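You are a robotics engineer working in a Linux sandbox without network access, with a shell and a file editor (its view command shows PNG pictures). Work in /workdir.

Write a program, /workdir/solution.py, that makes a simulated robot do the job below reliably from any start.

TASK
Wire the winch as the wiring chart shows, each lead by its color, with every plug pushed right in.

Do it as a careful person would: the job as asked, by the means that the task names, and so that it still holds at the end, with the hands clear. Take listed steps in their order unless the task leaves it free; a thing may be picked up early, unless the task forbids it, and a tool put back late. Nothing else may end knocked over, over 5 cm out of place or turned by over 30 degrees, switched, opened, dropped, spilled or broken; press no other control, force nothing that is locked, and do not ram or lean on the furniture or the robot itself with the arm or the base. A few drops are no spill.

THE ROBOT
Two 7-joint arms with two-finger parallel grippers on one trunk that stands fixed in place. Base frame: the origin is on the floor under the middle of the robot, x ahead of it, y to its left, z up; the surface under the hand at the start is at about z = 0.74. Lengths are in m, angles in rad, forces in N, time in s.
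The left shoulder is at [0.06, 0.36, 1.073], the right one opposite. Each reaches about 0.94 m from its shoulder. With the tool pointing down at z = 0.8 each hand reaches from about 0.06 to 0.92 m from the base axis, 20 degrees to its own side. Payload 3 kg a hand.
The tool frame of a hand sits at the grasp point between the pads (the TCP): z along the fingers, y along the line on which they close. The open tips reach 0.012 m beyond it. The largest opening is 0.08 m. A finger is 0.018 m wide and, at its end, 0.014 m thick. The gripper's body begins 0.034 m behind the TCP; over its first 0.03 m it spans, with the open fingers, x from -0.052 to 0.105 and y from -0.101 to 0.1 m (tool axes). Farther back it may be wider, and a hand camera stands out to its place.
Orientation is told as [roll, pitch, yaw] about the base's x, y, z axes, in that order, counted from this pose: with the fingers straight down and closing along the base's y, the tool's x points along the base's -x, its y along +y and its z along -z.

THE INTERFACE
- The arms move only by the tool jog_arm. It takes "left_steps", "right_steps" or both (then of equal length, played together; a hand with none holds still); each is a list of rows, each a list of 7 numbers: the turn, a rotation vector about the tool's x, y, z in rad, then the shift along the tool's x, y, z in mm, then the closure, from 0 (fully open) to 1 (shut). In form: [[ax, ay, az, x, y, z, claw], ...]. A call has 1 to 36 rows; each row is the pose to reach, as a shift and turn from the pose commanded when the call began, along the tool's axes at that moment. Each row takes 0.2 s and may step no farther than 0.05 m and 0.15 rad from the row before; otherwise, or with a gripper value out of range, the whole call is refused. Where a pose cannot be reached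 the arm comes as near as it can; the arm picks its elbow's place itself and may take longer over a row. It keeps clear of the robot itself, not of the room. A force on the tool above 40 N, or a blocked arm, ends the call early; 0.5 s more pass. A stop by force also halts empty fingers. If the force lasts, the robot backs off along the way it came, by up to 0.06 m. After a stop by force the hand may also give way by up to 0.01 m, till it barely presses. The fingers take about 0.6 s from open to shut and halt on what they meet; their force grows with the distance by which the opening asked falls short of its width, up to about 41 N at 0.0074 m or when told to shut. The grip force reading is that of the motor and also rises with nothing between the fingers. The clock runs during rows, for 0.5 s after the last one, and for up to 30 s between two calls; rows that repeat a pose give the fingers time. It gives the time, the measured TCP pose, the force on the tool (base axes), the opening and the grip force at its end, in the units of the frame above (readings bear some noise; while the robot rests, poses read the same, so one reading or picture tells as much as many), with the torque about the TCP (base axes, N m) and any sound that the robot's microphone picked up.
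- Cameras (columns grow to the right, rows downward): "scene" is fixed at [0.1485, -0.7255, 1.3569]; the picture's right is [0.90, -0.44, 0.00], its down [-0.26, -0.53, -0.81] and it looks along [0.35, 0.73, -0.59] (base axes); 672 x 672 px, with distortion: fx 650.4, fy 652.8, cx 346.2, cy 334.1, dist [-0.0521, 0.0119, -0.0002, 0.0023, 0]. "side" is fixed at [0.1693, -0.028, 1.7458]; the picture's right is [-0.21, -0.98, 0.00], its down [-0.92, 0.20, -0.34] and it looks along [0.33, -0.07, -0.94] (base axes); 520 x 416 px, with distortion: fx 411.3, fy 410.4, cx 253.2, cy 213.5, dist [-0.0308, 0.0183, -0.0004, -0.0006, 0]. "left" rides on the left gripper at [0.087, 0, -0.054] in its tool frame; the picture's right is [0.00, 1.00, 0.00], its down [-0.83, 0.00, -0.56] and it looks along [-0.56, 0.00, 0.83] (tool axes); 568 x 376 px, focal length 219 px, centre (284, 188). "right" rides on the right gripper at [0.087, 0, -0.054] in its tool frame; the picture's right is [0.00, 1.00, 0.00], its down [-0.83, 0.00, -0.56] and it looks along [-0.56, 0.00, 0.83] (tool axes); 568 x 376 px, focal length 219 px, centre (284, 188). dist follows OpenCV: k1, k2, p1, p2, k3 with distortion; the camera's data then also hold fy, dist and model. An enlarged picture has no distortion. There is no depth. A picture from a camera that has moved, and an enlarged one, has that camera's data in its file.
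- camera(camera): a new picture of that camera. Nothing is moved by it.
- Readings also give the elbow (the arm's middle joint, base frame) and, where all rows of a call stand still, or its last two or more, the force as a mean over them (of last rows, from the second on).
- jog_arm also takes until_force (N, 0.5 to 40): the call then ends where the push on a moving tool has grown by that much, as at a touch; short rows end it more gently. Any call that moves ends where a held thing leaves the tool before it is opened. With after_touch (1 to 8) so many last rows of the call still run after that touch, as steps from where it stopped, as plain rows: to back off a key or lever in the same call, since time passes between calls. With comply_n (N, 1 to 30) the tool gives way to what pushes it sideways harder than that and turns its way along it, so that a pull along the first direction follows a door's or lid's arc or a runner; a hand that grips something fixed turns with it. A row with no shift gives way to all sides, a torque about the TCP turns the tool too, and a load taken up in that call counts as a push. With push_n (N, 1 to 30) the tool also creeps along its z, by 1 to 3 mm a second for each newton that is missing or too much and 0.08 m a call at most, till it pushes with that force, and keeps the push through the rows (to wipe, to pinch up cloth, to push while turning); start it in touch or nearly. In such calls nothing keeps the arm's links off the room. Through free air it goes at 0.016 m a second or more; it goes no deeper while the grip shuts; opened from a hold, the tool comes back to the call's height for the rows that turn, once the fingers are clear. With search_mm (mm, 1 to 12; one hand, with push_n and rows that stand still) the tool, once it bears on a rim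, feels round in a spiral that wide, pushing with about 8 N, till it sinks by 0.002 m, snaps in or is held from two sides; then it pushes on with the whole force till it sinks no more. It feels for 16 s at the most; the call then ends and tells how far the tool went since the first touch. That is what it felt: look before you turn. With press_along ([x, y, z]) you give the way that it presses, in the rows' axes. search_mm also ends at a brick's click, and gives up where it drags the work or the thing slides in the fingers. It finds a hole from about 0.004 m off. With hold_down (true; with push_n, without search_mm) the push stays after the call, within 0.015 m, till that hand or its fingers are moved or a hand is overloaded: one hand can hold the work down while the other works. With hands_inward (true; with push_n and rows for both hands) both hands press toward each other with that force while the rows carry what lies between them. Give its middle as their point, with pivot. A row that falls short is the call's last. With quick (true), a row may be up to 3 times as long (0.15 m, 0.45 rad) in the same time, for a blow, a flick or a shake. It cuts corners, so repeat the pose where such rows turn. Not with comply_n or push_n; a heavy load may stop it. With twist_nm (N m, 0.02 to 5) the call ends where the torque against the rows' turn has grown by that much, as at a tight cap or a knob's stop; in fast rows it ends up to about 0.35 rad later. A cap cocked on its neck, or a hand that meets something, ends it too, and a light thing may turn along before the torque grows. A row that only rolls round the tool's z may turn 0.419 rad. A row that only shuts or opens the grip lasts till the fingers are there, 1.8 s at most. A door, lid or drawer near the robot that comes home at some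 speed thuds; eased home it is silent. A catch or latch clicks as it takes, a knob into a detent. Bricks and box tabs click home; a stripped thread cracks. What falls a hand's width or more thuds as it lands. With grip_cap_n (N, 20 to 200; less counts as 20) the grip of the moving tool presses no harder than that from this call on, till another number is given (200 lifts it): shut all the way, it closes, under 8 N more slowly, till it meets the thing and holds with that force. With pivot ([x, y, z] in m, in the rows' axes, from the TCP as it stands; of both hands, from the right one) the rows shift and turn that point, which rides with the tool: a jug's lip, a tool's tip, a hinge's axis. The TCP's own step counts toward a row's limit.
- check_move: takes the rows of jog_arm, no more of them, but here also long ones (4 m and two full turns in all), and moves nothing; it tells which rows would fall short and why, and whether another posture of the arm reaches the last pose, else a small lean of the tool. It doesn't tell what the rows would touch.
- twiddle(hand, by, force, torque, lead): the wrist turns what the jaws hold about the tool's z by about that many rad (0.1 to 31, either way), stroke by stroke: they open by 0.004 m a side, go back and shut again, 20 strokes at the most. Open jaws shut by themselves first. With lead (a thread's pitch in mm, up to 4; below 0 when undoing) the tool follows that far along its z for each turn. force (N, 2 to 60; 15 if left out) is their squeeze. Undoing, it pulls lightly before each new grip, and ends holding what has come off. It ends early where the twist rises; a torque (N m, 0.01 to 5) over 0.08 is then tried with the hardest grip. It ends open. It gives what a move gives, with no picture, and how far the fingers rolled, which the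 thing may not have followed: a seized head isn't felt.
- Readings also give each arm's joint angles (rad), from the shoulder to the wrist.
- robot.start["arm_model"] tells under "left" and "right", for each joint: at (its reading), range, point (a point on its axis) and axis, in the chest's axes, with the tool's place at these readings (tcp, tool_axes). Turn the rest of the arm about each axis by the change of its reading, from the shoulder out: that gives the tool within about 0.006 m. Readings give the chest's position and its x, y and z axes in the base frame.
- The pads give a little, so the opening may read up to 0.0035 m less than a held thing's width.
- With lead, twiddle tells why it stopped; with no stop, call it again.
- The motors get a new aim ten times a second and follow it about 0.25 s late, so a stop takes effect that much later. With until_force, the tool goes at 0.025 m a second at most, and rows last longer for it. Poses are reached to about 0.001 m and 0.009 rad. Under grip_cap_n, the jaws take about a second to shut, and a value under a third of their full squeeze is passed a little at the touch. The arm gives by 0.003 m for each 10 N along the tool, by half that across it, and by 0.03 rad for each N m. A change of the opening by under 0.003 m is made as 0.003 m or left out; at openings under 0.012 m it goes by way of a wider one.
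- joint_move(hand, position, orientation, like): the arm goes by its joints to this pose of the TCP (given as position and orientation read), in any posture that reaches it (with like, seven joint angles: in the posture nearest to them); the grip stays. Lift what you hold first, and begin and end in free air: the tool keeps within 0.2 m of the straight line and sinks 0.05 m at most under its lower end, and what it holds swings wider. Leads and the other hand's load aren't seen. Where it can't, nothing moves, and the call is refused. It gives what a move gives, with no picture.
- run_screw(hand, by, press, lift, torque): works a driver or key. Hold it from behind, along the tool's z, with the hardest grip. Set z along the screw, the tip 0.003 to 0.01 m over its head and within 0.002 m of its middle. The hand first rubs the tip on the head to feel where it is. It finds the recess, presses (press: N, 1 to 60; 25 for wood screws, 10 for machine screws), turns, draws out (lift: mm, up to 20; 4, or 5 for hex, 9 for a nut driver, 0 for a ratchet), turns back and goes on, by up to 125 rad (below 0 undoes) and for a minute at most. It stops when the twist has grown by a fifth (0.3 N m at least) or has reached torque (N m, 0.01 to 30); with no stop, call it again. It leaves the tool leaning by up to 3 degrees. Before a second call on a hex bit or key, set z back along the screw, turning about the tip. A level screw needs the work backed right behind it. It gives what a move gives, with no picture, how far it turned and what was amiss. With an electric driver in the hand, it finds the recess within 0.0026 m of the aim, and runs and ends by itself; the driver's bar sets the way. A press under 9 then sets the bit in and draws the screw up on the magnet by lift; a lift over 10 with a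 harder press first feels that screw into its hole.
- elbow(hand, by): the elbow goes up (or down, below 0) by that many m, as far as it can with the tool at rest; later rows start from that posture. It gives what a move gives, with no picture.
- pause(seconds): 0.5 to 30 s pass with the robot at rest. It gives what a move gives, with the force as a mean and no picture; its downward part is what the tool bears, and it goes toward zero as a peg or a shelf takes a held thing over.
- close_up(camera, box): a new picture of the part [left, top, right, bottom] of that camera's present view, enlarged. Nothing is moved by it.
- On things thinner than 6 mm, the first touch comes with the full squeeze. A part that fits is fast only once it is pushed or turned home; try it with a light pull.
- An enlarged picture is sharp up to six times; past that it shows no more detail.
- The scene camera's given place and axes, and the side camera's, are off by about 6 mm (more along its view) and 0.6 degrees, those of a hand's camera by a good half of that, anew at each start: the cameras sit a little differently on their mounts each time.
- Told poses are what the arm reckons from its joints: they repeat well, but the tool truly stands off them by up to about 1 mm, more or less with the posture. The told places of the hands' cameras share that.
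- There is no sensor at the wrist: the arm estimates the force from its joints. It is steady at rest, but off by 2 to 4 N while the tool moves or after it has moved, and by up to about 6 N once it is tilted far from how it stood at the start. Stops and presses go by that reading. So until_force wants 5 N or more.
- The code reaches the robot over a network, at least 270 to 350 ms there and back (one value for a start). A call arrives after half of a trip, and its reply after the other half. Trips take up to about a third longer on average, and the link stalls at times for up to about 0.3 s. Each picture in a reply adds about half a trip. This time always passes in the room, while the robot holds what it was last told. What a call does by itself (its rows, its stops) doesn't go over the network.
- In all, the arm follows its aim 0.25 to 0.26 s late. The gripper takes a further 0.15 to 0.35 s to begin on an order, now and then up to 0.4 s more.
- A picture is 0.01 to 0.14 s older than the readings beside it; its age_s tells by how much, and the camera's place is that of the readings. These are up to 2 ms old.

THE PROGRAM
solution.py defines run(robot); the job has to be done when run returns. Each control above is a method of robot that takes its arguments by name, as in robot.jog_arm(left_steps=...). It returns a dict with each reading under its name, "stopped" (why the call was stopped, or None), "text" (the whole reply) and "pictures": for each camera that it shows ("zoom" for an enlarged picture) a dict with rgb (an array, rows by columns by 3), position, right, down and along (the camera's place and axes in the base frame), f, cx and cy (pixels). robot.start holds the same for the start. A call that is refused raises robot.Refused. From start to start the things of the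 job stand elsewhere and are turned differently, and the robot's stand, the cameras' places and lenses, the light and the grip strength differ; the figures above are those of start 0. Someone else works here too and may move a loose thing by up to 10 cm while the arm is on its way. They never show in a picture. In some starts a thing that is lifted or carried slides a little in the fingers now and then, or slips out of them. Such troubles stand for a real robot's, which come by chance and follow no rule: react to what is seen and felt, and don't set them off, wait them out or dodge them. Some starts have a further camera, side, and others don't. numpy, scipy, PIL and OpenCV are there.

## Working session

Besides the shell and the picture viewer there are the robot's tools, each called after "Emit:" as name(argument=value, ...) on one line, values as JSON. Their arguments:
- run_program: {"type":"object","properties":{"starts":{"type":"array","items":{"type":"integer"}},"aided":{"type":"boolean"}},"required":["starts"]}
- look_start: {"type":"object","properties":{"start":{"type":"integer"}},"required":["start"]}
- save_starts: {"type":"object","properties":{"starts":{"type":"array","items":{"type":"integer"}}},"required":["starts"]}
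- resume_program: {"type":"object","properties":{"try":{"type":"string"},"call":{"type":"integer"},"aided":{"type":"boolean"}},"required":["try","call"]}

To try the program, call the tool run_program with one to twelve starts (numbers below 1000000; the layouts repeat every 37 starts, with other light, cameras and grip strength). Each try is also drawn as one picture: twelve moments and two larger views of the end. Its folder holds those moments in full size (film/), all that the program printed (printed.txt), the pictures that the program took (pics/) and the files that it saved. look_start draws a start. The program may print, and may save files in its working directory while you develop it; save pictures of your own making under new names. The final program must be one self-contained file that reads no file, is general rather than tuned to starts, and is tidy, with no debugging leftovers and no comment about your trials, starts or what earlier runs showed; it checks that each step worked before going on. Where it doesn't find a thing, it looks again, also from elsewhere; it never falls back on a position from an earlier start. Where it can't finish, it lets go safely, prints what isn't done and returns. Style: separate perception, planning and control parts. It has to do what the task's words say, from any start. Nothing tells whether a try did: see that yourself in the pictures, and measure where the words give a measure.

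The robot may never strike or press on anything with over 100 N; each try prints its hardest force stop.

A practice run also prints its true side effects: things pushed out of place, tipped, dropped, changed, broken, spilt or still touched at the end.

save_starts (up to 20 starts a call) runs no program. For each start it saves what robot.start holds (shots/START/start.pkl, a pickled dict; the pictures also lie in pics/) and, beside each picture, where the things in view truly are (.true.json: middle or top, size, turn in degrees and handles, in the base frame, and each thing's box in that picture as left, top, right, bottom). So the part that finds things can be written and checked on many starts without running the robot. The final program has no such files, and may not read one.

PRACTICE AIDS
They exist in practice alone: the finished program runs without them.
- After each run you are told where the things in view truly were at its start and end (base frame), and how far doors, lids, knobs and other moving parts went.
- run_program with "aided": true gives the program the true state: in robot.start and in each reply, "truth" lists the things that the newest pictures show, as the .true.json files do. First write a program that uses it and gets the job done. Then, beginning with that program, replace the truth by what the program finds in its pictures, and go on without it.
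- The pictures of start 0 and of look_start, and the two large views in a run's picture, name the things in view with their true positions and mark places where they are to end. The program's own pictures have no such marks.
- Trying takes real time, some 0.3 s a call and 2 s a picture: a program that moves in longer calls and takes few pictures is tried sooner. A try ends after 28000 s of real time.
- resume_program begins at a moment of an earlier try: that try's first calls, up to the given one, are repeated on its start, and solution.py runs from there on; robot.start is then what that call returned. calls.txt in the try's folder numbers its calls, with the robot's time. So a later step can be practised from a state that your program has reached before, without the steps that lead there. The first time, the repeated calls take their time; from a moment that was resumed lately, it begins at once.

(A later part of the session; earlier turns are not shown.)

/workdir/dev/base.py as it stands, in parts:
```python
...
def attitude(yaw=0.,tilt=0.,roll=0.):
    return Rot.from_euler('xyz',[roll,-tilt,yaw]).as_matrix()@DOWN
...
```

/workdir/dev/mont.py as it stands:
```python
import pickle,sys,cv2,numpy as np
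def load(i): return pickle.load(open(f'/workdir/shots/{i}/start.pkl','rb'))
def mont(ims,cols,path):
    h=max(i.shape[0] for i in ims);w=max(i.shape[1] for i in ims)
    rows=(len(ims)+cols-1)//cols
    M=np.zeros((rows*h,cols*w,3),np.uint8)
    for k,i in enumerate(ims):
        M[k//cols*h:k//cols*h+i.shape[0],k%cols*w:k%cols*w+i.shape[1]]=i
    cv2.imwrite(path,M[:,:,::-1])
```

```bash
cd /workdir; cut -c1-260 runs/004_start0/printed.txt | grep -v '^left_\|^chest'; python3 -c "
import sys,json;sys.path.insert(0,'dev')
from mont import *
L=lambda n:pickle.load(open(f'runs/004_start0/{n}.pkl','rb'))['rgb']
mont([L(n) for n in 'a1 a2 a3 a4 a5 a6 a6z a7 a8'.split()],3,'v/a.png')
"
```

```text
<class 'list'> [{'name': 'green winch lead', 'centre': [0.416, -0.048, 0.743], 'corners': [[0.37, -0.013, 0.742], [0.355, -0.068, 0.742], [0.491, -0.094, 0.747], [0.502, -0.031, 0.747]], 'top_z': 0.748}, {'name': 'green bullet plug', 'centre': [0.536, -0.038, 
go left n=8 t=2.3 p=[0.4497, 0.3801, 0.9998] err=[-0.3  0.1 -0.2] o=[-0.003, -0.002, 0.0] F=[-0.6, -0.9, 1.1] w=0.0799 g=0.0 stop=None pics=[] real=2.7
go right n=24 t=8.1 p=[0.4995, -0.2003, 1.0002] err=[-0.5 -0.3  0.2] o=[-0.003, 0.0, -3.138] F=[-0.3, -0.6, 0.8] w=0.0799 g=0.0 stop=None pics=[] real=5.5
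go right n=5 t=10.1 p=[0.5001, -0.2, 0.9502] err=[0.1 0.  0.2] o=[0.005, 0.55, 3.14] F=[0.8, 1.8, 0.2] w=0.0799 g=0.1 stop=None pics=[] real=4.3
go right n=6 t=12.6 p=[0.5264, -0.1785, 0.8076] err=[0.3 0.2 0.1] o=[-0.002, 0.552, -3.025] F=[0.6, 0.9, -0.4] w=0.0355 g=0.1 stop=None pics=[] real=2.7
go right n=2 t=14.3 p=[0.5259, -0.1782, 0.7667] err=[-0.2  0.5 -0.8] o=[-0.002, 0.552, -3.016] F=[-0.6, 0.6, 0.9] w=0.0355 g=0.0 stop=None pics=[] real=1.8
go right n=11 t=16.9 p=[0.5262, -0.1787, 0.7549] err=[0.1 0.  9.4] o=[-0.002, 0.552, -3.016] F=[0.6, 0.5, -0.2] w=0.0355 g=0.0 stop=stopped in row 9 (right hand): the force on the tool changed by as much as was asked; the commanded pose now lies on the row's l
t: 16.9
right_position: [0.5262, -0.1787, 0.7549]
right_orientation: [-0.002, 0.552, -3.016]
right_wrist_force: [0.6, 0.5, -0.2]
right_wrist_torque: [0.02, 0.13, -0.06]
right_width: 0.0355
right_gripper_force: 0.0
right_joint angles: [-0.108, 0.579, 0.38, 2.271, -2.393, 0.323, -0.757]
right_elbow: [0.299, -0.355, 1.2949]
right joints allow a turn about the tool's z of: [3.84, -3.665]
stopped in row 9 (right hand): the force on the tool changed by as much as was asked; the commanded pose now lies on the row's line, as far along as the tool got
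go right n=5 t=19.1 p=[0.5263, -0.1786, 0.7557] err=[ 0.1  0.1 -0.2] o=[0.007, 0.546, -3.019] F=[0.9, 1.5, 0.1] w=0.0137 g=41.2 stop=None pics=[] real=2.7
go right n=2 t=20.9 p=[0.5255, -0.179, 0.7974] err=[-0.6 -0.3 -0.1] o=[-0.003, 0.55, -3.025] F=[-1.3, 0.2, -0.6] w=0.0137 g=41.3 stop=None pics=[] real=3.3
    {'name': 'black winch lead', 'centre': [0.43, -0.222, 0.759], 'corners': [[0.506, -0.181, 0.789], [0.37, -0.205, 0.758], [0.372, -0.248, 0.746], [0.514, -0.247, 0.747]], 'top_z': 0.789}
    {'name': 'black bullet plug', 'centre': [0.539, -0.177, 0.789], 'yaw': -83.0, 'tilt': 90, 'foot_top_z': [0.782, 0.797]}
    {'name': 'black bullet plug', 'centre': [0.547, -0.243, 0.747], 'yaw': -83.0, 'tilt': 90, 'foot_top_z': [0.738, 0.757]}
go right n=9 t=24.6 p=[0.5433, -0.0073, 0.7883] err=[-0.1 -0.5  0.1] o=[0.0, 0.546, -3.14] F=[0.6, 0.7, 0.8] w=0.0137 g=41.1 stop=None pics=[] real=5.2
    {'name': 'black winch lead', 'centre': [0.436, -0.063, 0.756], 'corners': [[0.39, -0.026, 0.756], [0.382, -0.081, 0.747], [0.498, -0.157, 0.747], [0.522, -0.006, 0.78]], 'top_z': 0.78}
    {'name': 'black bullet plug', 'centre': [0.556, -0.006, 0.78], 'yaw': -90.0, 'tilt': 90, 'foot_top_z': [0.772, 0.787]}
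    {'name': 'black bullet plug', 'centre': [0.524, -0.178, 0.747], 'yaw': -129.0, 'tilt': 90, 'foot_top_z': [0.739, 0.756]}
go right n=3 t=27.0 p=[0.5869, -0.0058, 0.7883] err=[-0.5  1.   0.1] o=[-0.002, 0.555, -3.141] F=[-0.7, 1.1, 0.0] w=0.0137 g=41.0 stop=None pics=[] real=4.7
go right n=2 t=29.2 p=[0.5899, -0.0073, 0.788] err=[ 0.5 -0.5 -0.2] o=[0.001, 0.546, -3.14] F=[-0.8, 0.8, -0.5] w=0.0137 g=40.9 stop=None pics=[] real=2.6
go right n=1 t=30.3 p=[0.591, -0.0065, 0.7882] err=[-0.4  0.3  0. ] o=[0.001, 0.546, -3.138] F=[-1.1, 0.0, 0.1] w=0.0137 g=41.2 stop=None pics=[] real=1.9
go right n=2 t=31.5 p=[0.5924, -0.0056, 0.789] err=[-1.   1.2  0.8] o=[-0.005, 0.559, 3.136] F=[-2.5, 2.9, 0.7] w=0.0137 g=41.0 stop=None pics=[] real=2.1
go right n=2 t=32.8 p=[0.5956, -0.006, 0.7889] err=[0.2 0.8 0.7] o=[0.002, 0.55, -3.133] F=[-2.1, 4.4, 1.1] w=0.0137 g=41.3 stop=None pics=[] real=3.0
go right n=2 t=34.0 p=[0.5964, -0.0059, 0.7879] err=[-1.   0.9 -0.3] o=[-0.002, 0.551, 3.14] F=[-3.5, 5.6, 1.8] w=0.0137 g=40.7 stop=None pics=[] real=2.6
go right n=2 t=35.2 p=[0.5986, -0.0061, 0.7878] err=[-0.8  0.7 -0.4] o=[0.002, 0.546, -3.134] F=[-3.2, 7.7, 1.7] w=0.0137 g=40.6 stop=None pics=[] real=2.7
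go right n=2 t=36.5 p=[0.5997, -0.0058, 0.7879] err=[-1.7  1.  -0.3] o=[-0.001, 0.547, 3.14] F=[-5.9, 6.8, -0.2] w=0.0137 g=41.2 stop=None pics=[] real=2.2
go right n=2 t=37.7 p=[0.6015, -0.006, 0.7885] err=[-1.9  0.8  0.3] o=[-0.004, 0.544, -3.142] F=[-11.8, 7.9, 0.7] w=0.0137 g=40.7 stop=None pics=[] real=2.6
go right n=2 t=39.0 p=[0.6051, -0.0059, 0.7891] err=[-0.3  0.9  0.9] o=[-0.004, 0.557, 3.141] F=[-10.7, 9.4, 3.8] w=0.0137 g=41.2 stop=None pics=[] real=4.2
go right n=2 t=40.2 p=[0.6073, -0.0061, 0.7896] err=[-0.1  0.7  1.4] o=[0.002, 0.55, -3.14] F=[-11.4, 10.7, 3.5] w=0.0137 g=41.0 stop=None pics=[] real=2.2
go right n=2 t=41.4 p=[0.6074, -0.006, 0.7893] err=[-2.   0.8  1.1] o=[0.004, 0.548, -3.14] F=[-18.5, 8.0, 8.8] w=0.0137 g=41.2 stop=None pics=[] real=2.3
go right n=3 t=42.9 p=[0.6076, -0.0059, 0.7891] err=[-3.8  0.9  0.9] o=[-0.004, 0.544, -3.14] F=[-25.0, 8.7, 9.3] w=0.0137 g=40.5 stop=None pics=[] real=3.5
go right n=3 t=44.3 p=[0.6104, -0.0057, 0.7879] err=[-3.   1.1 -0.3] o=[-0.003, 0.541, -3.14] F=[-33.2, 8.1, 10.9] w=0.0137 g=40.6 stop=None pics=[] real=3.3
t: 44.3
right_position: [0.6104, -0.0057, 0.7879]
right_orientation: [-0.003, 0.541, -3.14]
right_wrist_force: [-33.2, 8.1, 10.9]
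right_wrist_torque: [-0.05, 0.26, 0.09]
right_width: 0.0137
right_gripper_force: 40.6
right_joint angles: [0.185, 0.744, 0.386, 1.894, -1.562, 0.457, -1.3]
right_elbow: [0.3199, -0.2801, 1.2539]
right joints allow a turn about the tool's z of: [3.316, -2.269]
    {'name': 'black winch lead', 'centre': [0.48, -0.043, 0.757], 'corners': [[0.452, 0.005, 0.754], [0.421, -0.047, 0.749], [0.504, -0.15, 0.748], [0.587, -0.006, 0.78]], 'top_z': 0.78}
    {'name': 'black bullet plug', 'centre': [0.621, -0.005, 0.781], 'yaw': -89.0, 'tilt': 92, 'foot_top_z': [0.772, 0.79]}
    {'name': 'black bullet plug', 'centre': [0.526, -0.176, 0.748], 'yaw': -141.0, 'tilt': 89, 'foot_top_z': [0.739, 0.757]}
go right n=4 t=47.9 p=[0.6246, -0.0144, 0.7837] err=[14.2 -8.7 -4.2] o=[0.014, 0.571, 3.127] F=[-1.6, 4.5, 1.1] w=0.0322 g=1.6 stop=None pics=[] real=3.7
go right n=5 t=50.0 p=[0.5318, -0.0072, 0.8872] err=[ 1.4 -1.5 -0.7] o=[-0.003, 0.546, 3.14] F=[0.2, 2.2, 0.6] w=0.0318 g=0.1 stop=None pics=[] real=2.6
    {'name': 'black winch lead', 'centre': [0.48, -0.042, 0.757], 'corners': [[0.453, 0.006, 0.755], [0.422, -0.047, 0.749], [0.505, -0.15, 0.748], [0.587, -0.006, 0.781]], 'top_z': 0.781}
    {'name': 'black bullet plug', 'centre': [0.621, -0.005, 0.781], 'yaw': -89.0, 'tilt': 91, 'foot_top_z': [0.773, 0.79]}
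    {'name': 'black bullet plug', 'centre': [0.526, -0.176, 0.748], 'yaw': -142.0, 'tilt': 88, 'foot_top_z': [0.738, 0.757]}
go right n=12 t=54.2 p=[0.4955, -0.3133, 0.757] err=[-0.3 -0.5  1.3] o=[0.002, 0.546, -2.793] F=[-0.2, 1.4, 0.2] w=0.0318 g=0.0 stop=None pics=[] real=3.4
go right n=4 t=55.8 p=[0.4965, -0.3129, 0.7555] err=[ 0.7 -0.1 -0.2] o=[0.003, 0.553, -2.791] F=[-0.1, 0.3, 0.6] w=0.0137 g=40.6 stop=None pics=[] real=3.3
go right n=5 t=57.6 p=[0.4953, -0.3125, 0.8471] err=[-0.5  0.3 -0.4] o=[0.001, 0.553, -2.791] F=[-0.8, 0.8, -1.6] w=0.0137 g=40.7 stop=None pics=[] real=3.9
    {'name': 'red winch lead', 'centre': [0.41, -0.367, 0.783], 'corners': [[0.476, -0.32, 0.839], [0.347, -0.366, 0.784], [0.361, -0.4, 0.756], [0.499, -0.38, 0.749]], 'top_z': 0.839}
    {'name': 'red bullet plug', 'centre': [0.508, -0.308, 0.839], 'yaw': -70.0, 'tilt': 91, 'foot_top_z': [0.831, 0.848]}
    {'name': 'red bullet plug', 'centre': [0.532, -0.373, 0.748], 'yaw': -79.0, 'tilt': 88, 'foot_top_z': [0.736, 0.76]}
go right n=6 t=60.2 p=[0.4963, -0.3135, 0.9486] err=[ 0.5 -0.7  1.1] o=[-0.003, 0.548, -2.796] F=[0.4, 1.3, -0.6] w=0.0137 g=41.2 stop=None pics=[] real=5.1
    {'name': 'red winch lead', 'centre': [0.409, -0.362, 0.858], 'corners': [[0.476, -0.32, 0.94], [0.35, -0.363, 0.866], [0.36, -0.385, 0.832], [0.487, -0.38, 0.77]], 'top_z': 0.94}
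    {'name': 'red bullet plug', 'centre': [0.508, -0.309, 0.94], 'yaw': -70.0, 'tilt': 90, 'foot_top_z': [0.932, 0.949]}
    {'name': 'red bullet plug', 'centre': [0.517, -0.377, 0.757], 'yaw': -121.0, 'tilt': 66, 'foot_top_z': [0.733, 0.78]}
go right n=5 t=62.7 p=[0.4957, -0.3123, 1.0469] err=[-0.1  0.5 -0.6] o=[-0.003, 0.548, -2.794] F=[-0.8, 1.4, -1.0] w=0.0137 g=41.0 stop=None pics=[] real=3.4
    {'name': 'red winch lead', 'centre': [0.398, -0.352, 0.934], 'corners': [[0.476, -0.319, 1.038], [0.352, -0.342, 0.95], [0.355, -0.361, 0.905], [0.436, -0.387, 0.801]], 'top_z': 1.038}
    {'name': 'red bullet plug', 'centre': [0.508, -0.308, 1.039], 'yaw': -70.0, 'tilt': 90, 'foot_top_z': [1.031, 1.047]}
    {'name': 'red bullet plug', 'centre': [0.452, -0.391, 0.772], 'yaw': -174.0, 'tilt': 29, 'foot_top_z': [0.736, 0.808]}
go right n=7 t=64.4 p=[0.4967, -0.3126, 1.0726] err=[  0.9   0.2 -94.9] o=[-0.005, 0.551, -2.787] F=[-0.3, 0.9, -0.9] w=0.0137 g=40.9 stop=None pics=[] real=2.3
    {'name': 'red winch lead', 'centre': [0.399, -0.346, 0.951], 'corners': [[0.477, -0.32, 1.064], [0.357, -0.336, 0.962], [0.362, -0.351, 0.915], [0.477, -0.32, 1.064]], 'top_z': 1.064}
    {'name': 'red bullet plug', 'centre': [0.509, -0.308, 1.064], 'yaw': -69.0, 'tilt': 90, 'foot_top_z': [1.056, 1.073]}
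    {'name': 'red bullet plug', 'centre': [0.43, -0.383, 0.774], 'yaw': 168.0, 'tilt': 17, 'foot_top_z': [0.738, 0.811]}
go right n=2 t=66.2 p=[0.4954, -0.3127, 1.0474] err=[-0.4  0.1 -0.1] o=[-0.005, 0.552, -2.796] F=[0.0, 0.6, -0.8] w=0.0137 g=41.3 stop=None pics=[] real=3.2
    {'name': 'red winch lead', 'centre': [0.39, -0.35, 0.94], 'corners': [[0.476, -0.32, 1.039], [0.343, -0.343, 0.953], [0.347, -0.362, 0.908], [0.476, -0.32, 1.039]], 'top_z': 1.039}
    {'name': 'red bullet plug', 'centre': [0.508, -0.308, 1.04], 'yaw': -70.0, 'tilt': 90, 'foot_top_z': [1.031, 1.048]}
    {'name': 'red bullet plug', 'centre': [0.431, -0.385, 0.773], 'yaw': -176.0, 'tilt': 23, 'foot_top_z': [0.737, 0.81]}
go right n=5 t=68.6 p=[0.4965, -0.313, 0.948] err=[ 0.7 -0.2  0.5] o=[0.003, 0.559, -2.792] F=[-0.8, 0.4, -0.9] w=0.0137 g=40.6 stop=None pics=[] real=4.3
    {'name': 'red winch lead', 'centre': [0.401, -0.362, 0.86], 'corners': [[0.347, -0.351, 0.875], [0.348, -0.378, 0.836], [0.471, -0.401, 0.772], [0.477, -0.32, 0.94]], 'top_z': 0.94}
    {'name': 'red bullet plug', 'centre': [0.509, -0.309, 0.94], 'yaw': -70.0, 'tilt': 91, 'foot_top_z': [0.932, 0.949]}
    {'name': 'red bullet plug', 'centre': [0.502, -0.405, 0.757], 'yaw': -130.0, 'tilt': 65, 'foot_top_z': [0.732, 0.782]}
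go right n=6 t=71.2 p=[0.4947, -0.3135, 0.8469] err=[-1.1 -0.7 -0.6] o=[0.002, 0.548, -2.794] F=[0.0, 0.8, -0.3] w=0.0137 g=40.7 stop=None pics=[] real=3.8
    {'name': 'red winch lead', 'centre': [0.399, -0.366, 0.784], 'corners': [[0.475, -0.321, 0.839], [0.339, -0.351, 0.788], [0.347, -0.392, 0.755], [0.48, -0.407, 0.748]], 'top_z': 0.839}
    {'name': 'red bullet plug', 'centre': [0.507, -0.309, 0.839], 'yaw': -70.0, 'tilt': 90, 'foot_top_z': [0.831, 0.847]}
    {'name': 'red bullet plug', 'centre': [0.514, -0.409, 0.748], 'yaw': -95.0, 'tilt': 89, 'foot_top_z': [0.737, 0.759]}
go right n=5 t=72.9 p=[0.4948, -0.3127, 0.8312] err=[-1.   0.1 73.7] o=[0.0, 0.536, -2.794] F=[-0.3, 0.7, -1.1] w=0.0137 g=40.9 stop=None pics=[] real=2.9
    {'name': 'red winch lead', 'centre': [0.398, -0.366, 0.775], 'corners': [[0.475, -0.32, 0.823], [0.338, -0.351, 0.776], [0.346, -0.394, 0.747], [0.48, -0.406, 0.747]], 'top_z': 0.823}
    {'name': 'red bullet plug', 'centre': [0.507, -0.308, 0.823], 'yaw': -70.0, 'tilt': 89, 'foot_top_z': [0.815, 0.831]}
    {'name': 'red bullet plug', 'centre': [0.514, -0.408, 0.747], 'yaw': -94.0, 'tilt': 90, 'foot_top_z': [0.737, 0.758]}
go right n=5 t=74.8 p=[0.4947, -0.3129, 0.8292] err=[-1.1 -0.1 71.7] o=[0.0, 0.536, -2.794] F=[0.5, 1.2, -0.6] w=0.0396 g=0.0 stop=None pics=[] real=2.4
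go right n=3 t=76.7 p=[0.4959, -0.3125, 0.948] err=[0.1 0.3 0.5] o=[0.004, 0.55, -2.791] F=[-1.3, 0.8, -0.8] w=0.0396 g=0.0 stop=None pics=[] real=1.5
    {'name': 'red winch lead', 'centre': [0.4, -0.358, 0.744], 'corners': [[0.482, -0.313, 0.747], [0.338, -0.342, 0.743], [0.346, -0.394, 0.743], [0.48, -0.399, 0.747]], 'top_z': 0.747}
    {'name': 'red bullet plug', 'centre': [0.516, -0.308, 0.747], 'yaw': -82.0, 'tilt': 90, 'foot_top_z': [0.74, 0.755]}
    {'name': 'red bullet plug', 'centre': [0.514, -0.401, 0.747], 'yaw': -93.0, 'tilt': 90, 'foot_top_z': [0.74, 0.755]}
```

View /workdir/v/a.png

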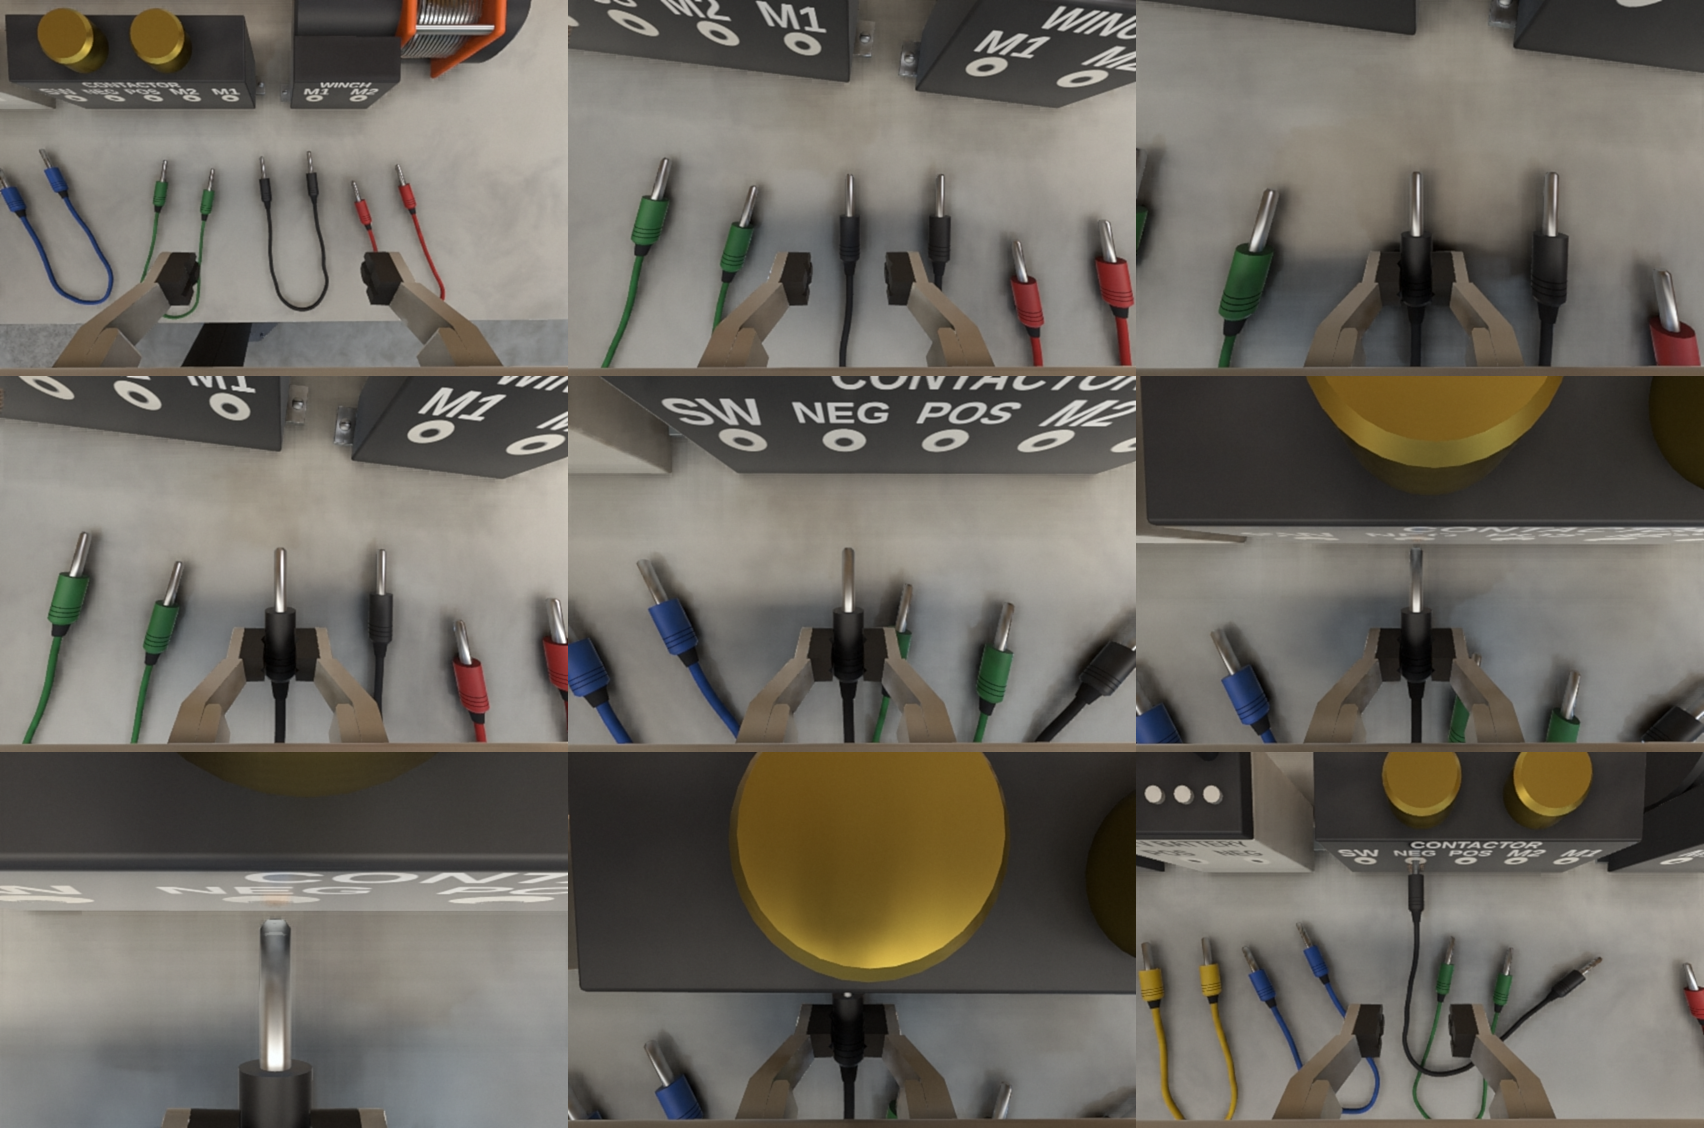

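View /workdir/runs/004_start0/film.png

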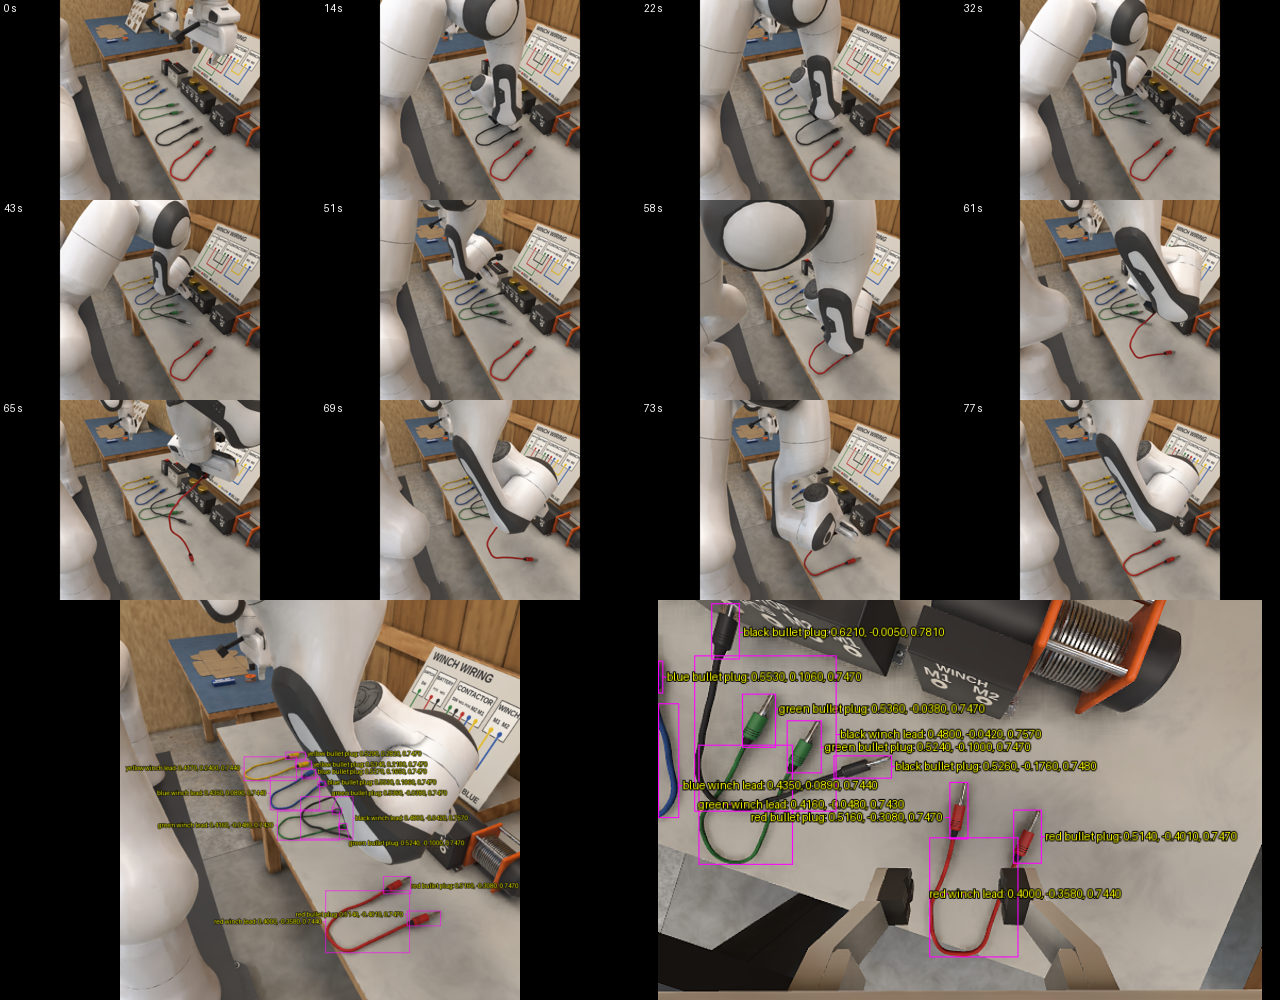

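```bash
cd /workdir; cat > dev/kin.py <<'E'
import numpy as np
from scipy.spatial.transform import Rotation as Rot
def rod(a,t):
    K=np.array([[0,-a[2],a[1]],[a[2],0,-a[0]],[-a[1],a[0],0]]);return np.eye(3)+np.sin(t)*K+(1-np.cos(t))*K@K
class Kin:
    def __init__(s,start,h):
        m=start['arm_model'][h]; o=np.array(start['chest position'])
        s.at=np.array(m['at']);s.rng=np.array(m['range']);s.pt=np.array(m['point'])+o
        s.ax=np.array(m['axis']);s.ax/=np.linalg.norm(s.ax,axis=1)[:,None]
        s.tcp=np.array(m['tcp'])+o;s.R=np.array(m['tool_axes']).T
    def fk(s,q):
        R=np.eye(3);t=np.zeros(3);P=[];A=[]
        for i in range(7):
            P.append(R@s.pt[i]+t);A.append(R@s.ax[i])
            Q=rod(s.ax[i],q[i]-s.at[i]);t=t+R@(s.pt[i]-Q@s.pt[i]);R=R@Q
        return R@s.tcp+t,R@s.R,np.array(P),np.array(A)
    def ik(s,p,R,q,j3=0.,it=60):
        q=np.array(q,float)
        for k in range(it):
            x,Q,P,A=s.fk(q);e=np.r_[p-x,0.3*Rot.from_matrix(R@Q.T).as_rotvec()]
            J=np.vstack([np.cross(A,x-P).T,0.3*A.T])
            Ji=J.T@np.linalg.inv(J@J.T+1e-4*np.eye(6))
            z=np.zeros(7);z[2]=0.5*(j3-q[2])
            d=Ji@e+(np.eye(7)-Ji@J)@z
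            q=np.clip(q+d*min(1,0.3/np.abs(d).max()),s.rng[:,0],s.rng[:,1])
        return q,np.linalg.norm(e)
E
python3 -c "
import sys;sys.path.insert(0,'dev')
from mont import *;from kin import *;from base import *
np.set_printoptions(precision=2,suppress=True,linewidth=200)
K=Kin(load(0),'right')
print(K.fk([-0.108, 0.579, 0.38, 2.271, -2.393, 0.323, -0.757])[0])
for th in (0.0,0.35,0.44):
  print('tilt',th)
  for x in (0.45,0.52,0.62,0.72,0.82):
    out=[]
    for y in (-0.65,-0.36,-0.2,0,0.1,0.2,0.3):
      q,e=K.ik(np.array([x,y,0.76]),attitude(0,th),K.at)
      out.append('(%.2f %5.2f %5.2f)%s'%(q[3],q[4],q[5],'!' if e>1e-3 else ' '))
    print(x,*out)
"
```

```text
[ 0.53 -0.18  0.76]
tilt 0.0
0.45 (2.40  0.01  0.26)  (2.70  0.00  0.09)  (2.61 -0.02  0.15)  (2.25 -0.00  0.35)  (1.98 -0.00  0.49)  (1.62 -0.00  0.66)  (1.07  0.00  0.93) 
0.52 (2.20  0.00  0.37)  (2.49  0.00  0.22)  (2.40 -0.00  0.27)  (2.05 -0.00  0.45)  (1.77 -0.00  0.59)  (1.39  0.00  0.78)  (0.57 -0.00  1.16)!
0.62 (1.86  0.00  0.55)  (2.14  0.00  0.40)  (2.06 -0.00  0.45)  (1.70 -0.00  0.62)  (1.39  0.00  0.78)  (0.76  0.00  1.08)  (0.44 -0.00  1.18)!
0.72 (1.41  0.00  0.77)  (1.73  0.00  0.61)  (1.64  0.00  0.66)  (1.20  0.00  0.87)  (0.57 -0.00  1.16)! (0.34 -0.01  1.25)! (0.31 -0.02  1.26)!
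0.82 (0.39 -0.00  1.25)! (1.13  0.00  0.90)  (0.97  0.00  0.98)  (0.32 -0.00  1.27)! (0.29 -0.01  1.27)! (0.26 -0.01  1.27)! (0.24 -0.01  1.25)!
tilt 0.35
0.45 (2.34  1.57  0.18)  (2.83 -0.00 -0.51)  (2.71  0.49 -0.40)  (2.24 -1.28  0.23)  (2.04 -0.92  0.33)  (1.73 -0.67  0.48)  (1.28 -0.49  0.70) 
0.52 (2.21  1.32  0.16)  (2.64 -0.00 -0.36)  (2.51  0.58 -0.27)  (2.11 -1.07  0.22)  (1.89 -0.78  0.35)  (1.56 -0.58  0.52)  (1.01 -0.42  0.78) 
0.62 (1.99  0.87  0.18)  (2.33 -0.06 -0.15)  (2.18 -0.77 -0.03)  (1.86 -0.73  0.27)  (1.60 -0.56  0.42)  (1.19 -0.43  0.64)  (0.63 -0.23  0.90)!
0.72 (1.66  0.47  0.29)  (1.97 -0.03  0.06)  (1.87 -0.44  0.15)  (1.50 -0.44  0.40)  (1.14 -0.37  0.59)  (0.53 -0.19  0.89)! (0.48 -0.05  0.87)!
0.82 (1.13  0.25  0.53)  (1.51 -0.00  0.30)  (1.41 -0.20  0.37)  (0.81 -0.24  0.70)  (0.44 -0.09  0.87)! (0.39 -0.09  0.91)! (0.35 -0.09  0.95)!
tilt 0.44
0.45 (2.32  1.81  0.24)  (2.85 -0.00 -0.58)! (2.48 -2.25  0.32)! (2.23 -1.52  0.27)! (2.03 -1.16  0.36)  (1.74 -0.86  0.49)  (1.30 -0.64  0.68) 
0.52 (2.18  1.64  0.20)  (2.66 -0.00 -0.51)  (2.54  0.53 -0.42)  (2.08 -1.37  0.25)  (1.88 -1.04  0.35)  (1.57 -0.77  0.50)  (1.05 -0.57  0.74) 
0.62 (1.95  1.25  0.18)  (2.36 -0.01 -0.29)  (2.25  0.42 -0.21)  (1.85 -1.05  0.25)  (1.61 -0.80  0.38)  (1.23 -0.60  0.58)  (0.65 -0.32  0.84)!
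0.72 (1.67  0.77  0.22)  (2.01 -0.09 -0.08)  (1.86 -0.77  0.05)  (1.53 -0.67  0.32)  (1.20 -0.54  0.51)  (0.58 -0.31  0.81)! (0.52 -0.13  0.84)!
0.82 (1.20  0.39  0.41)  (1.57 -0.01  0.16)  (1.46 -0.34  0.24)  (0.94 -0.36  0.55)  (0.49 -0.13  0.77)! (0.44 -0.07  0.80)! (0.40 -0.09  0.86)!
```

```bash
cd /workdir; cat > dev/base.py <<'E'
import numpy as np, cv2, pickle, time
from scipy.spatial.transform import Rotation as Rot
DOWN=np.diag([-1.,1.,-1.])
def attitude(yaw=0.,tilt=0.,roll=0.):
    return Rot.from_euler('xyz',[roll,-tilt,yaw]).as_matrix()@DOWN
def flip(yaw=0.,tilt=0.5):
    return attitude(yaw,tilt)@np.diag([-1.,-1.,1.])
def show(L,col=None):
    for t in L.get('truth',[]):
        if col and col not in t['name']: continue
        print('   ',{k:v for k,v in t.items() if k not in('box','size')})
def extra(L):
    return [l for l in L['text'].split('\n') if not l.startswith(('left_','right_','chest','t:','left joints','right joints'))]
class Rig:
    def __init__(s,robot):
        s.r=robot; s.last=robot.start; s.claw={'left':0.,'right':0.}; s.n=0; s.log=[]
        s.cmd={h:s.pose(h) for h in s.claw}
    def pose(s,h):
        return np.array(s.last[h+'_position']), Rot.from_euler('xyz',s.last[h+'_orientation']).as_matrix()@DOWN
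    def rows(s,h,way,step=0.04,turn=0.12):
        p0,R0=s.cmd[h]; p,R,c=p0,R0,s.claw[h]; out=[]
        for w in way:
            q,Q=np.array(w[0],float),w[1]; d=w[2] if len(w)>2 else c
            rv=Rot.from_matrix(R.T@Q).as_rotvec()
            n=max(1,int(np.ceil(np.linalg.norm(q-p)/step-1e-6)),int(np.ceil(np.linalg.norm(rv)/turn)))
            for k in range(1,n+1):
                pk=p+(q-p)*k/n; Rk=R@Rot.from_rotvec(rv*k/n).as_matrix()
                out.append([*map(float,Rot.from_matrix(R0.T@Rk).as_rotvec()),*map(float,1000*R0.T@(pk-p0)),float(d)])
            p,R,c=q,Q,d
        s.claw[h]=c; s.cmd[h]=(p,R)
        return out
    def go(s,h,*way,step=0.04,turn=0.12,hold=0,**kw):
        rows=s.rows(h,way,step,turn); rows+= [rows[-1]]*hold
        t=time.time()
        s.last=s.r.jog_arm(**{h+'_steps':rows},**kw)
        L=s.last
        print(f"go {h[0]} n={len(rows)} t={L['t']} p={L[h+'_position']} err={np.round(1000*(np.array(L[h+'_position'])-way[-1][0]),1)} o={L[h+'_orientation']} F={L[h+'_wrist_force']} T={L[h+'_wrist_torque']} w={L[h+'_width']} q={L[h+'_joint angles']} real={time.time()-t:.1f}",extra(L) or '')
        if L['stopped'] or 'push_n' in kw or 'comply_n' in kw: s.cmd[h]=s.pose(h)
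        return L
    def keep(s,name,pic):
        pickle.dump(pic,open(f'{name}.pkl','wb')); return pic
    def cam(s,c,name,col=None):
        L=s.r.camera(camera=c)
        if col: show(L,col)
        return s.keep(name,L['pictures'][c])
    def zoom(s,c,box,name):
        L=s.r.close_up(camera=c,box=[int(b) for b in box]); return s.keep(name,L['pictures']['zoom'])
E
cat > dev/e3.py <<'E'
def run(robot):
    g=Rig(robot); h='right'; TH=0.37
    g.go('left',([0.45,0.38,1.0],attitude(0,0)))
    def one(tag,c,psi,S,mode,col):
        psi=np.radians(psi); d=np.array([np.cos(psi),np.sin(psi),0]); c=np.array([*c,0.7475])
        T=c-0.014*d; R=attitude(psi,TH)
        g.go(h,(T+[0,0,0.08],R,0.55))
        g.cam(h,tag+'1')
        g.go(h,(T+[0,0,0.015],R))
        L=g.go(h,(T+[0,0,-0.002],R),step=0.002,until_force=6)
        p,_=g.pose(h)
        g.go(h,(p+[0,0,0.0005],R),(p+[0,0,0.0005],R,1.0))
        p,_=g.pose(h); hz=p[2]-0.7475
        g.go(h,(T+[0,0,0.05],R))
        S=np.array(S); R=attitude(0,TH)
        g.go(h,(S+[-0.10,0,hz],R),(S+[-0.056,0,hz],R),step=0.025)
        g.cam(h,tag+'2',col);g.zoom(h,[234,150,334,260],tag+'3')
        P=S+[-0.056,0,hz]; ax=[float(a) for a in R.T@[1,0,0]]
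        if mode==0:
            g.go(h,(S+[-0.005,0,hz],R),step=0.003,until_force=32)
        if mode==1:
            g.go(h,(P,R),hold=5,push_n=28,press_along=ax,search_mm=5)
        if mode==2:
            g.go(h,(S+[-0.005,0,hz],R),step=0.003,until_force=32,comply_n=3)
        g.cam(h,tag+'4',col)
        p,_=g.pose(h)
        g.go(h,(p,R),hold=10,push_n=30,press_along=ax)
        g.cam(h,tag+'5',col)
        p,_=g.pose(h)
        g.go(h,(p,R,0.65),hold=1)
        g.go(h,(p+[-0.02,0,0.04],R),(p+[-0.06,0,0.07],R))
        g.cam(h,tag+'6',col)
    one('a',(0.509,-0.308),20,[0.6434,-0.2965,0.780],0,'red')
    one('b',(0.540,-0.177),7,[0.6434,-0.1415,0.780],1,'black')
    one('c',(0.536,-0.038),-11,[0.6434,0.038,0.780],2,'green')
E
cat dev/base.py dev/e3.py > solution.py
```

```text
(no output)
```

Emit:
run_program(starts=[0], aided=true)

```text
start 0: the program ran to its end; ended at 75 s after 49 calls; force stops 0; side effects: none; picture: runs/005_start0/film.png
truly, at the start (base frame, m): green winch lead middle [0.416, -0.048, 0.743]; green bullet plug middle [0.536, -0.038, 0.747], turned -101.0 degrees; green bullet plug middle [0.524, -0.101, 0.747], turned -101.0 degrees; red winch lead middle [0.411, -0.377, 0.744]; red bullet plug middle [0.509, -0.308, 0.747], turned -70.0 degrees; red bullet plug middle [0.53, -0.368, 0.747], turned -70.0 degrees; black winch lead middle [0.429, -0.222, 0.744]; black bullet plug middle [0.54, -0.177, 0.747], turned -83.0 degrees; black bullet plug middle [0.547, -0.241, 0.747], turned -83.0 degrees; yellow winch lead middle [0.417, 0.24, 0.744]; yellow bullet plug middle [0.529, 0.282, 0.747], turned -85.0 degrees; yellow bullet plug middle [0.534, 0.218, 0.747], turned -85.0 degrees; blue winch lead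 middle [0.435, 0.089, 0.744]; blue bullet plug middle [0.527, 0.165, 0.747], turned -66.0 degrees; blue bullet plug middle [0.553, 0.106, 0.747], turned -66.0 degrees
truly, at the end (base frame, m): green winch lead middle [0.429, -0.019, 0.743]; green bullet plug middle [0.555, 0.002, 0.747], turned -98.0 degrees; green bullet plug middle [0.524, -0.1, 0.747], turned -110.0 degrees; red winch lead middle [0.472, -0.311, 0.744]; red bullet plug middle [0.599, -0.299, 0.747], turned -100.0 degrees; red bullet plug middle [0.564, -0.391, 0.747], turned -112.0 degrees; black winch lead middle [0.494, -0.155, 0.755]; black bullet plug middle [0.629, -0.14, 0.782], turned -90.0 degrees; black bullet plug middle [0.561, -0.26, 0.747], turned -127.0 degrees; yellow winch lead middle [0.417, 0.24, 0.744]; yellow bullet plug middle [0.529, 0.282, 0.747], turned -85.0 degrees; yellow bullet plug middle [0.534, 0.218, 0.747], turned -85.0 degrees; blue winch lead middle [0.435, 0.089, 0.744]; blue bullet plug middle [0.527, 0.165, 0.747], turned -66.0 degrees; blue bullet plug middle [0.553, 0.106, 0.747], turned -66.0 degrees
 0.747], 'yaw': -109.0, 'tilt': 90, 'foot_top_z': [0.738, 0.756]}
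go r n=17 t=67.7 p=[0.5471, 0.0167, 0.7886] err=[-91.3 -21.3   1.6] o=[0.012, -0.384, -0.045] F=[-0.5, 0.8, 1.2] T=[-0.06, 0.0, -0.07] w=0.0137 q=[0.892, 0.93, -0.147, 1.395, 2.84, -0.579, -2.047] real=5.7 ['right hand out of reach, approached as far as the arm can: row 4 (row 4: joint 5, 6 at its end (1 is at the shoulder); short by 0.001 m and 0.0 rad)']
    {'name': 'green winch lead', 'centre': [0.432, -0.017, 0.755], 'corners': [[0.402, 0.027, 0.755], [0.371, -0.035, 0.743], [0.492, -0.091, 0.747], [0.526, 0.018, 0.782]], 'top_z': 0.782}
    {'name': 'green bullet plug', 'centre': [0.56, 0.017, 0.782], 'yaw': -92.0, 'tilt': 91, 'foot_top_z': [0.774, 0.79]}
    {'name': 'green bullet plug', 'centre': [0.524, -0.103, 0.747], 'yaw': -110.0, 'tilt': 90, 'foot_top_z': [0.738, 0.756]}
go r n=11 t=69.2 p=[0.5476, 0.0156, 0.7887] err=[ 0.5 -1.1  0.1] o=[0.012, -0.384, -0.037] F=[-0.1, 0.8, 0.3] T=[-0.05, 0.04, -0.08] w=0.0137 q=[0.887, 0.925, -0.141, 1.401, 2.836, -0.574, -2.054] real=2.6 ['right hand out of reach, approached as far as the arm can: row 1 (row 1: joint 5, 6 at its end (1 is at the shoulder); short by 0.0 m and 0.035 rad)']
    {'name': 'green winch lead', 'centre': [0.432, -0.017, 0.755], 'corners': [[0.403, 0.027, 0.755], [0.371, -0.035, 0.743], [0.492, -0.092, 0.747], [0.527, 0.017, 0.782]], 'top_z': 0.782}
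    {'name': 'green bullet plug', 'centre': [0.561, 0.016, 0.782], 'yaw': -92.0, 'tilt': 91, 'foot_top_z': [0.774, 0.79]}
    {'name': 'green bullet plug', 'centre': [0.524, -0.103, 0.747], 'yaw': -110.0, 'tilt': 90, 'foot_top_z': [0.737, 0.757]}
go r n=2 t=71.5 p=[0.5474, 0.0153, 0.7873] err=[-0.2 -0.3 -1.4] o=[0.012, -0.384, -0.028] F=[-1.3, 0.7, 1.0] T=[-0.03, 0.01, -0.09] w=0.0278 q=[0.883, 0.925, -0.138, 1.405, 2.833, -0.569, -2.061] real=3.6 
go r n=4 t=73.9 p=[0.4864, 0.0156, 0.8567] err=[-1.2  0.  -2. ] o=[0.012, -0.384, -0.019] F=[0.6, -0.3, 0.5] T=[0.15, 0.15, 0.0] w=0.0278 q=[1.037, 0.681, -0.215, 1.667, 2.852, -0.574, -2.014] real=4.3 
    {'name': 'green winch lead', 'centre': [0.429, -0.019, 0.743], 'corners': [[0.396, 0.027, 0.742], [0.369, -0.037, 0.742], [0.492, -0.089, 0.747], [0.521, 0.007, 0.747]], 'top_z': 0.748}
    {'name': 'green bullet plug', 'centre': [0.555, 0.002, 0.747], 'yaw': -98.0, 'tilt': 90, 'foot_top_z': [0.74, 0.755]}
    {'name': 'green bullet plug', 'centre': [0.524, -0.1, 0.747], 'yaw': -110.0, 'tilt': 90, 'foot_top_z': [0.74, 0.755]}
```

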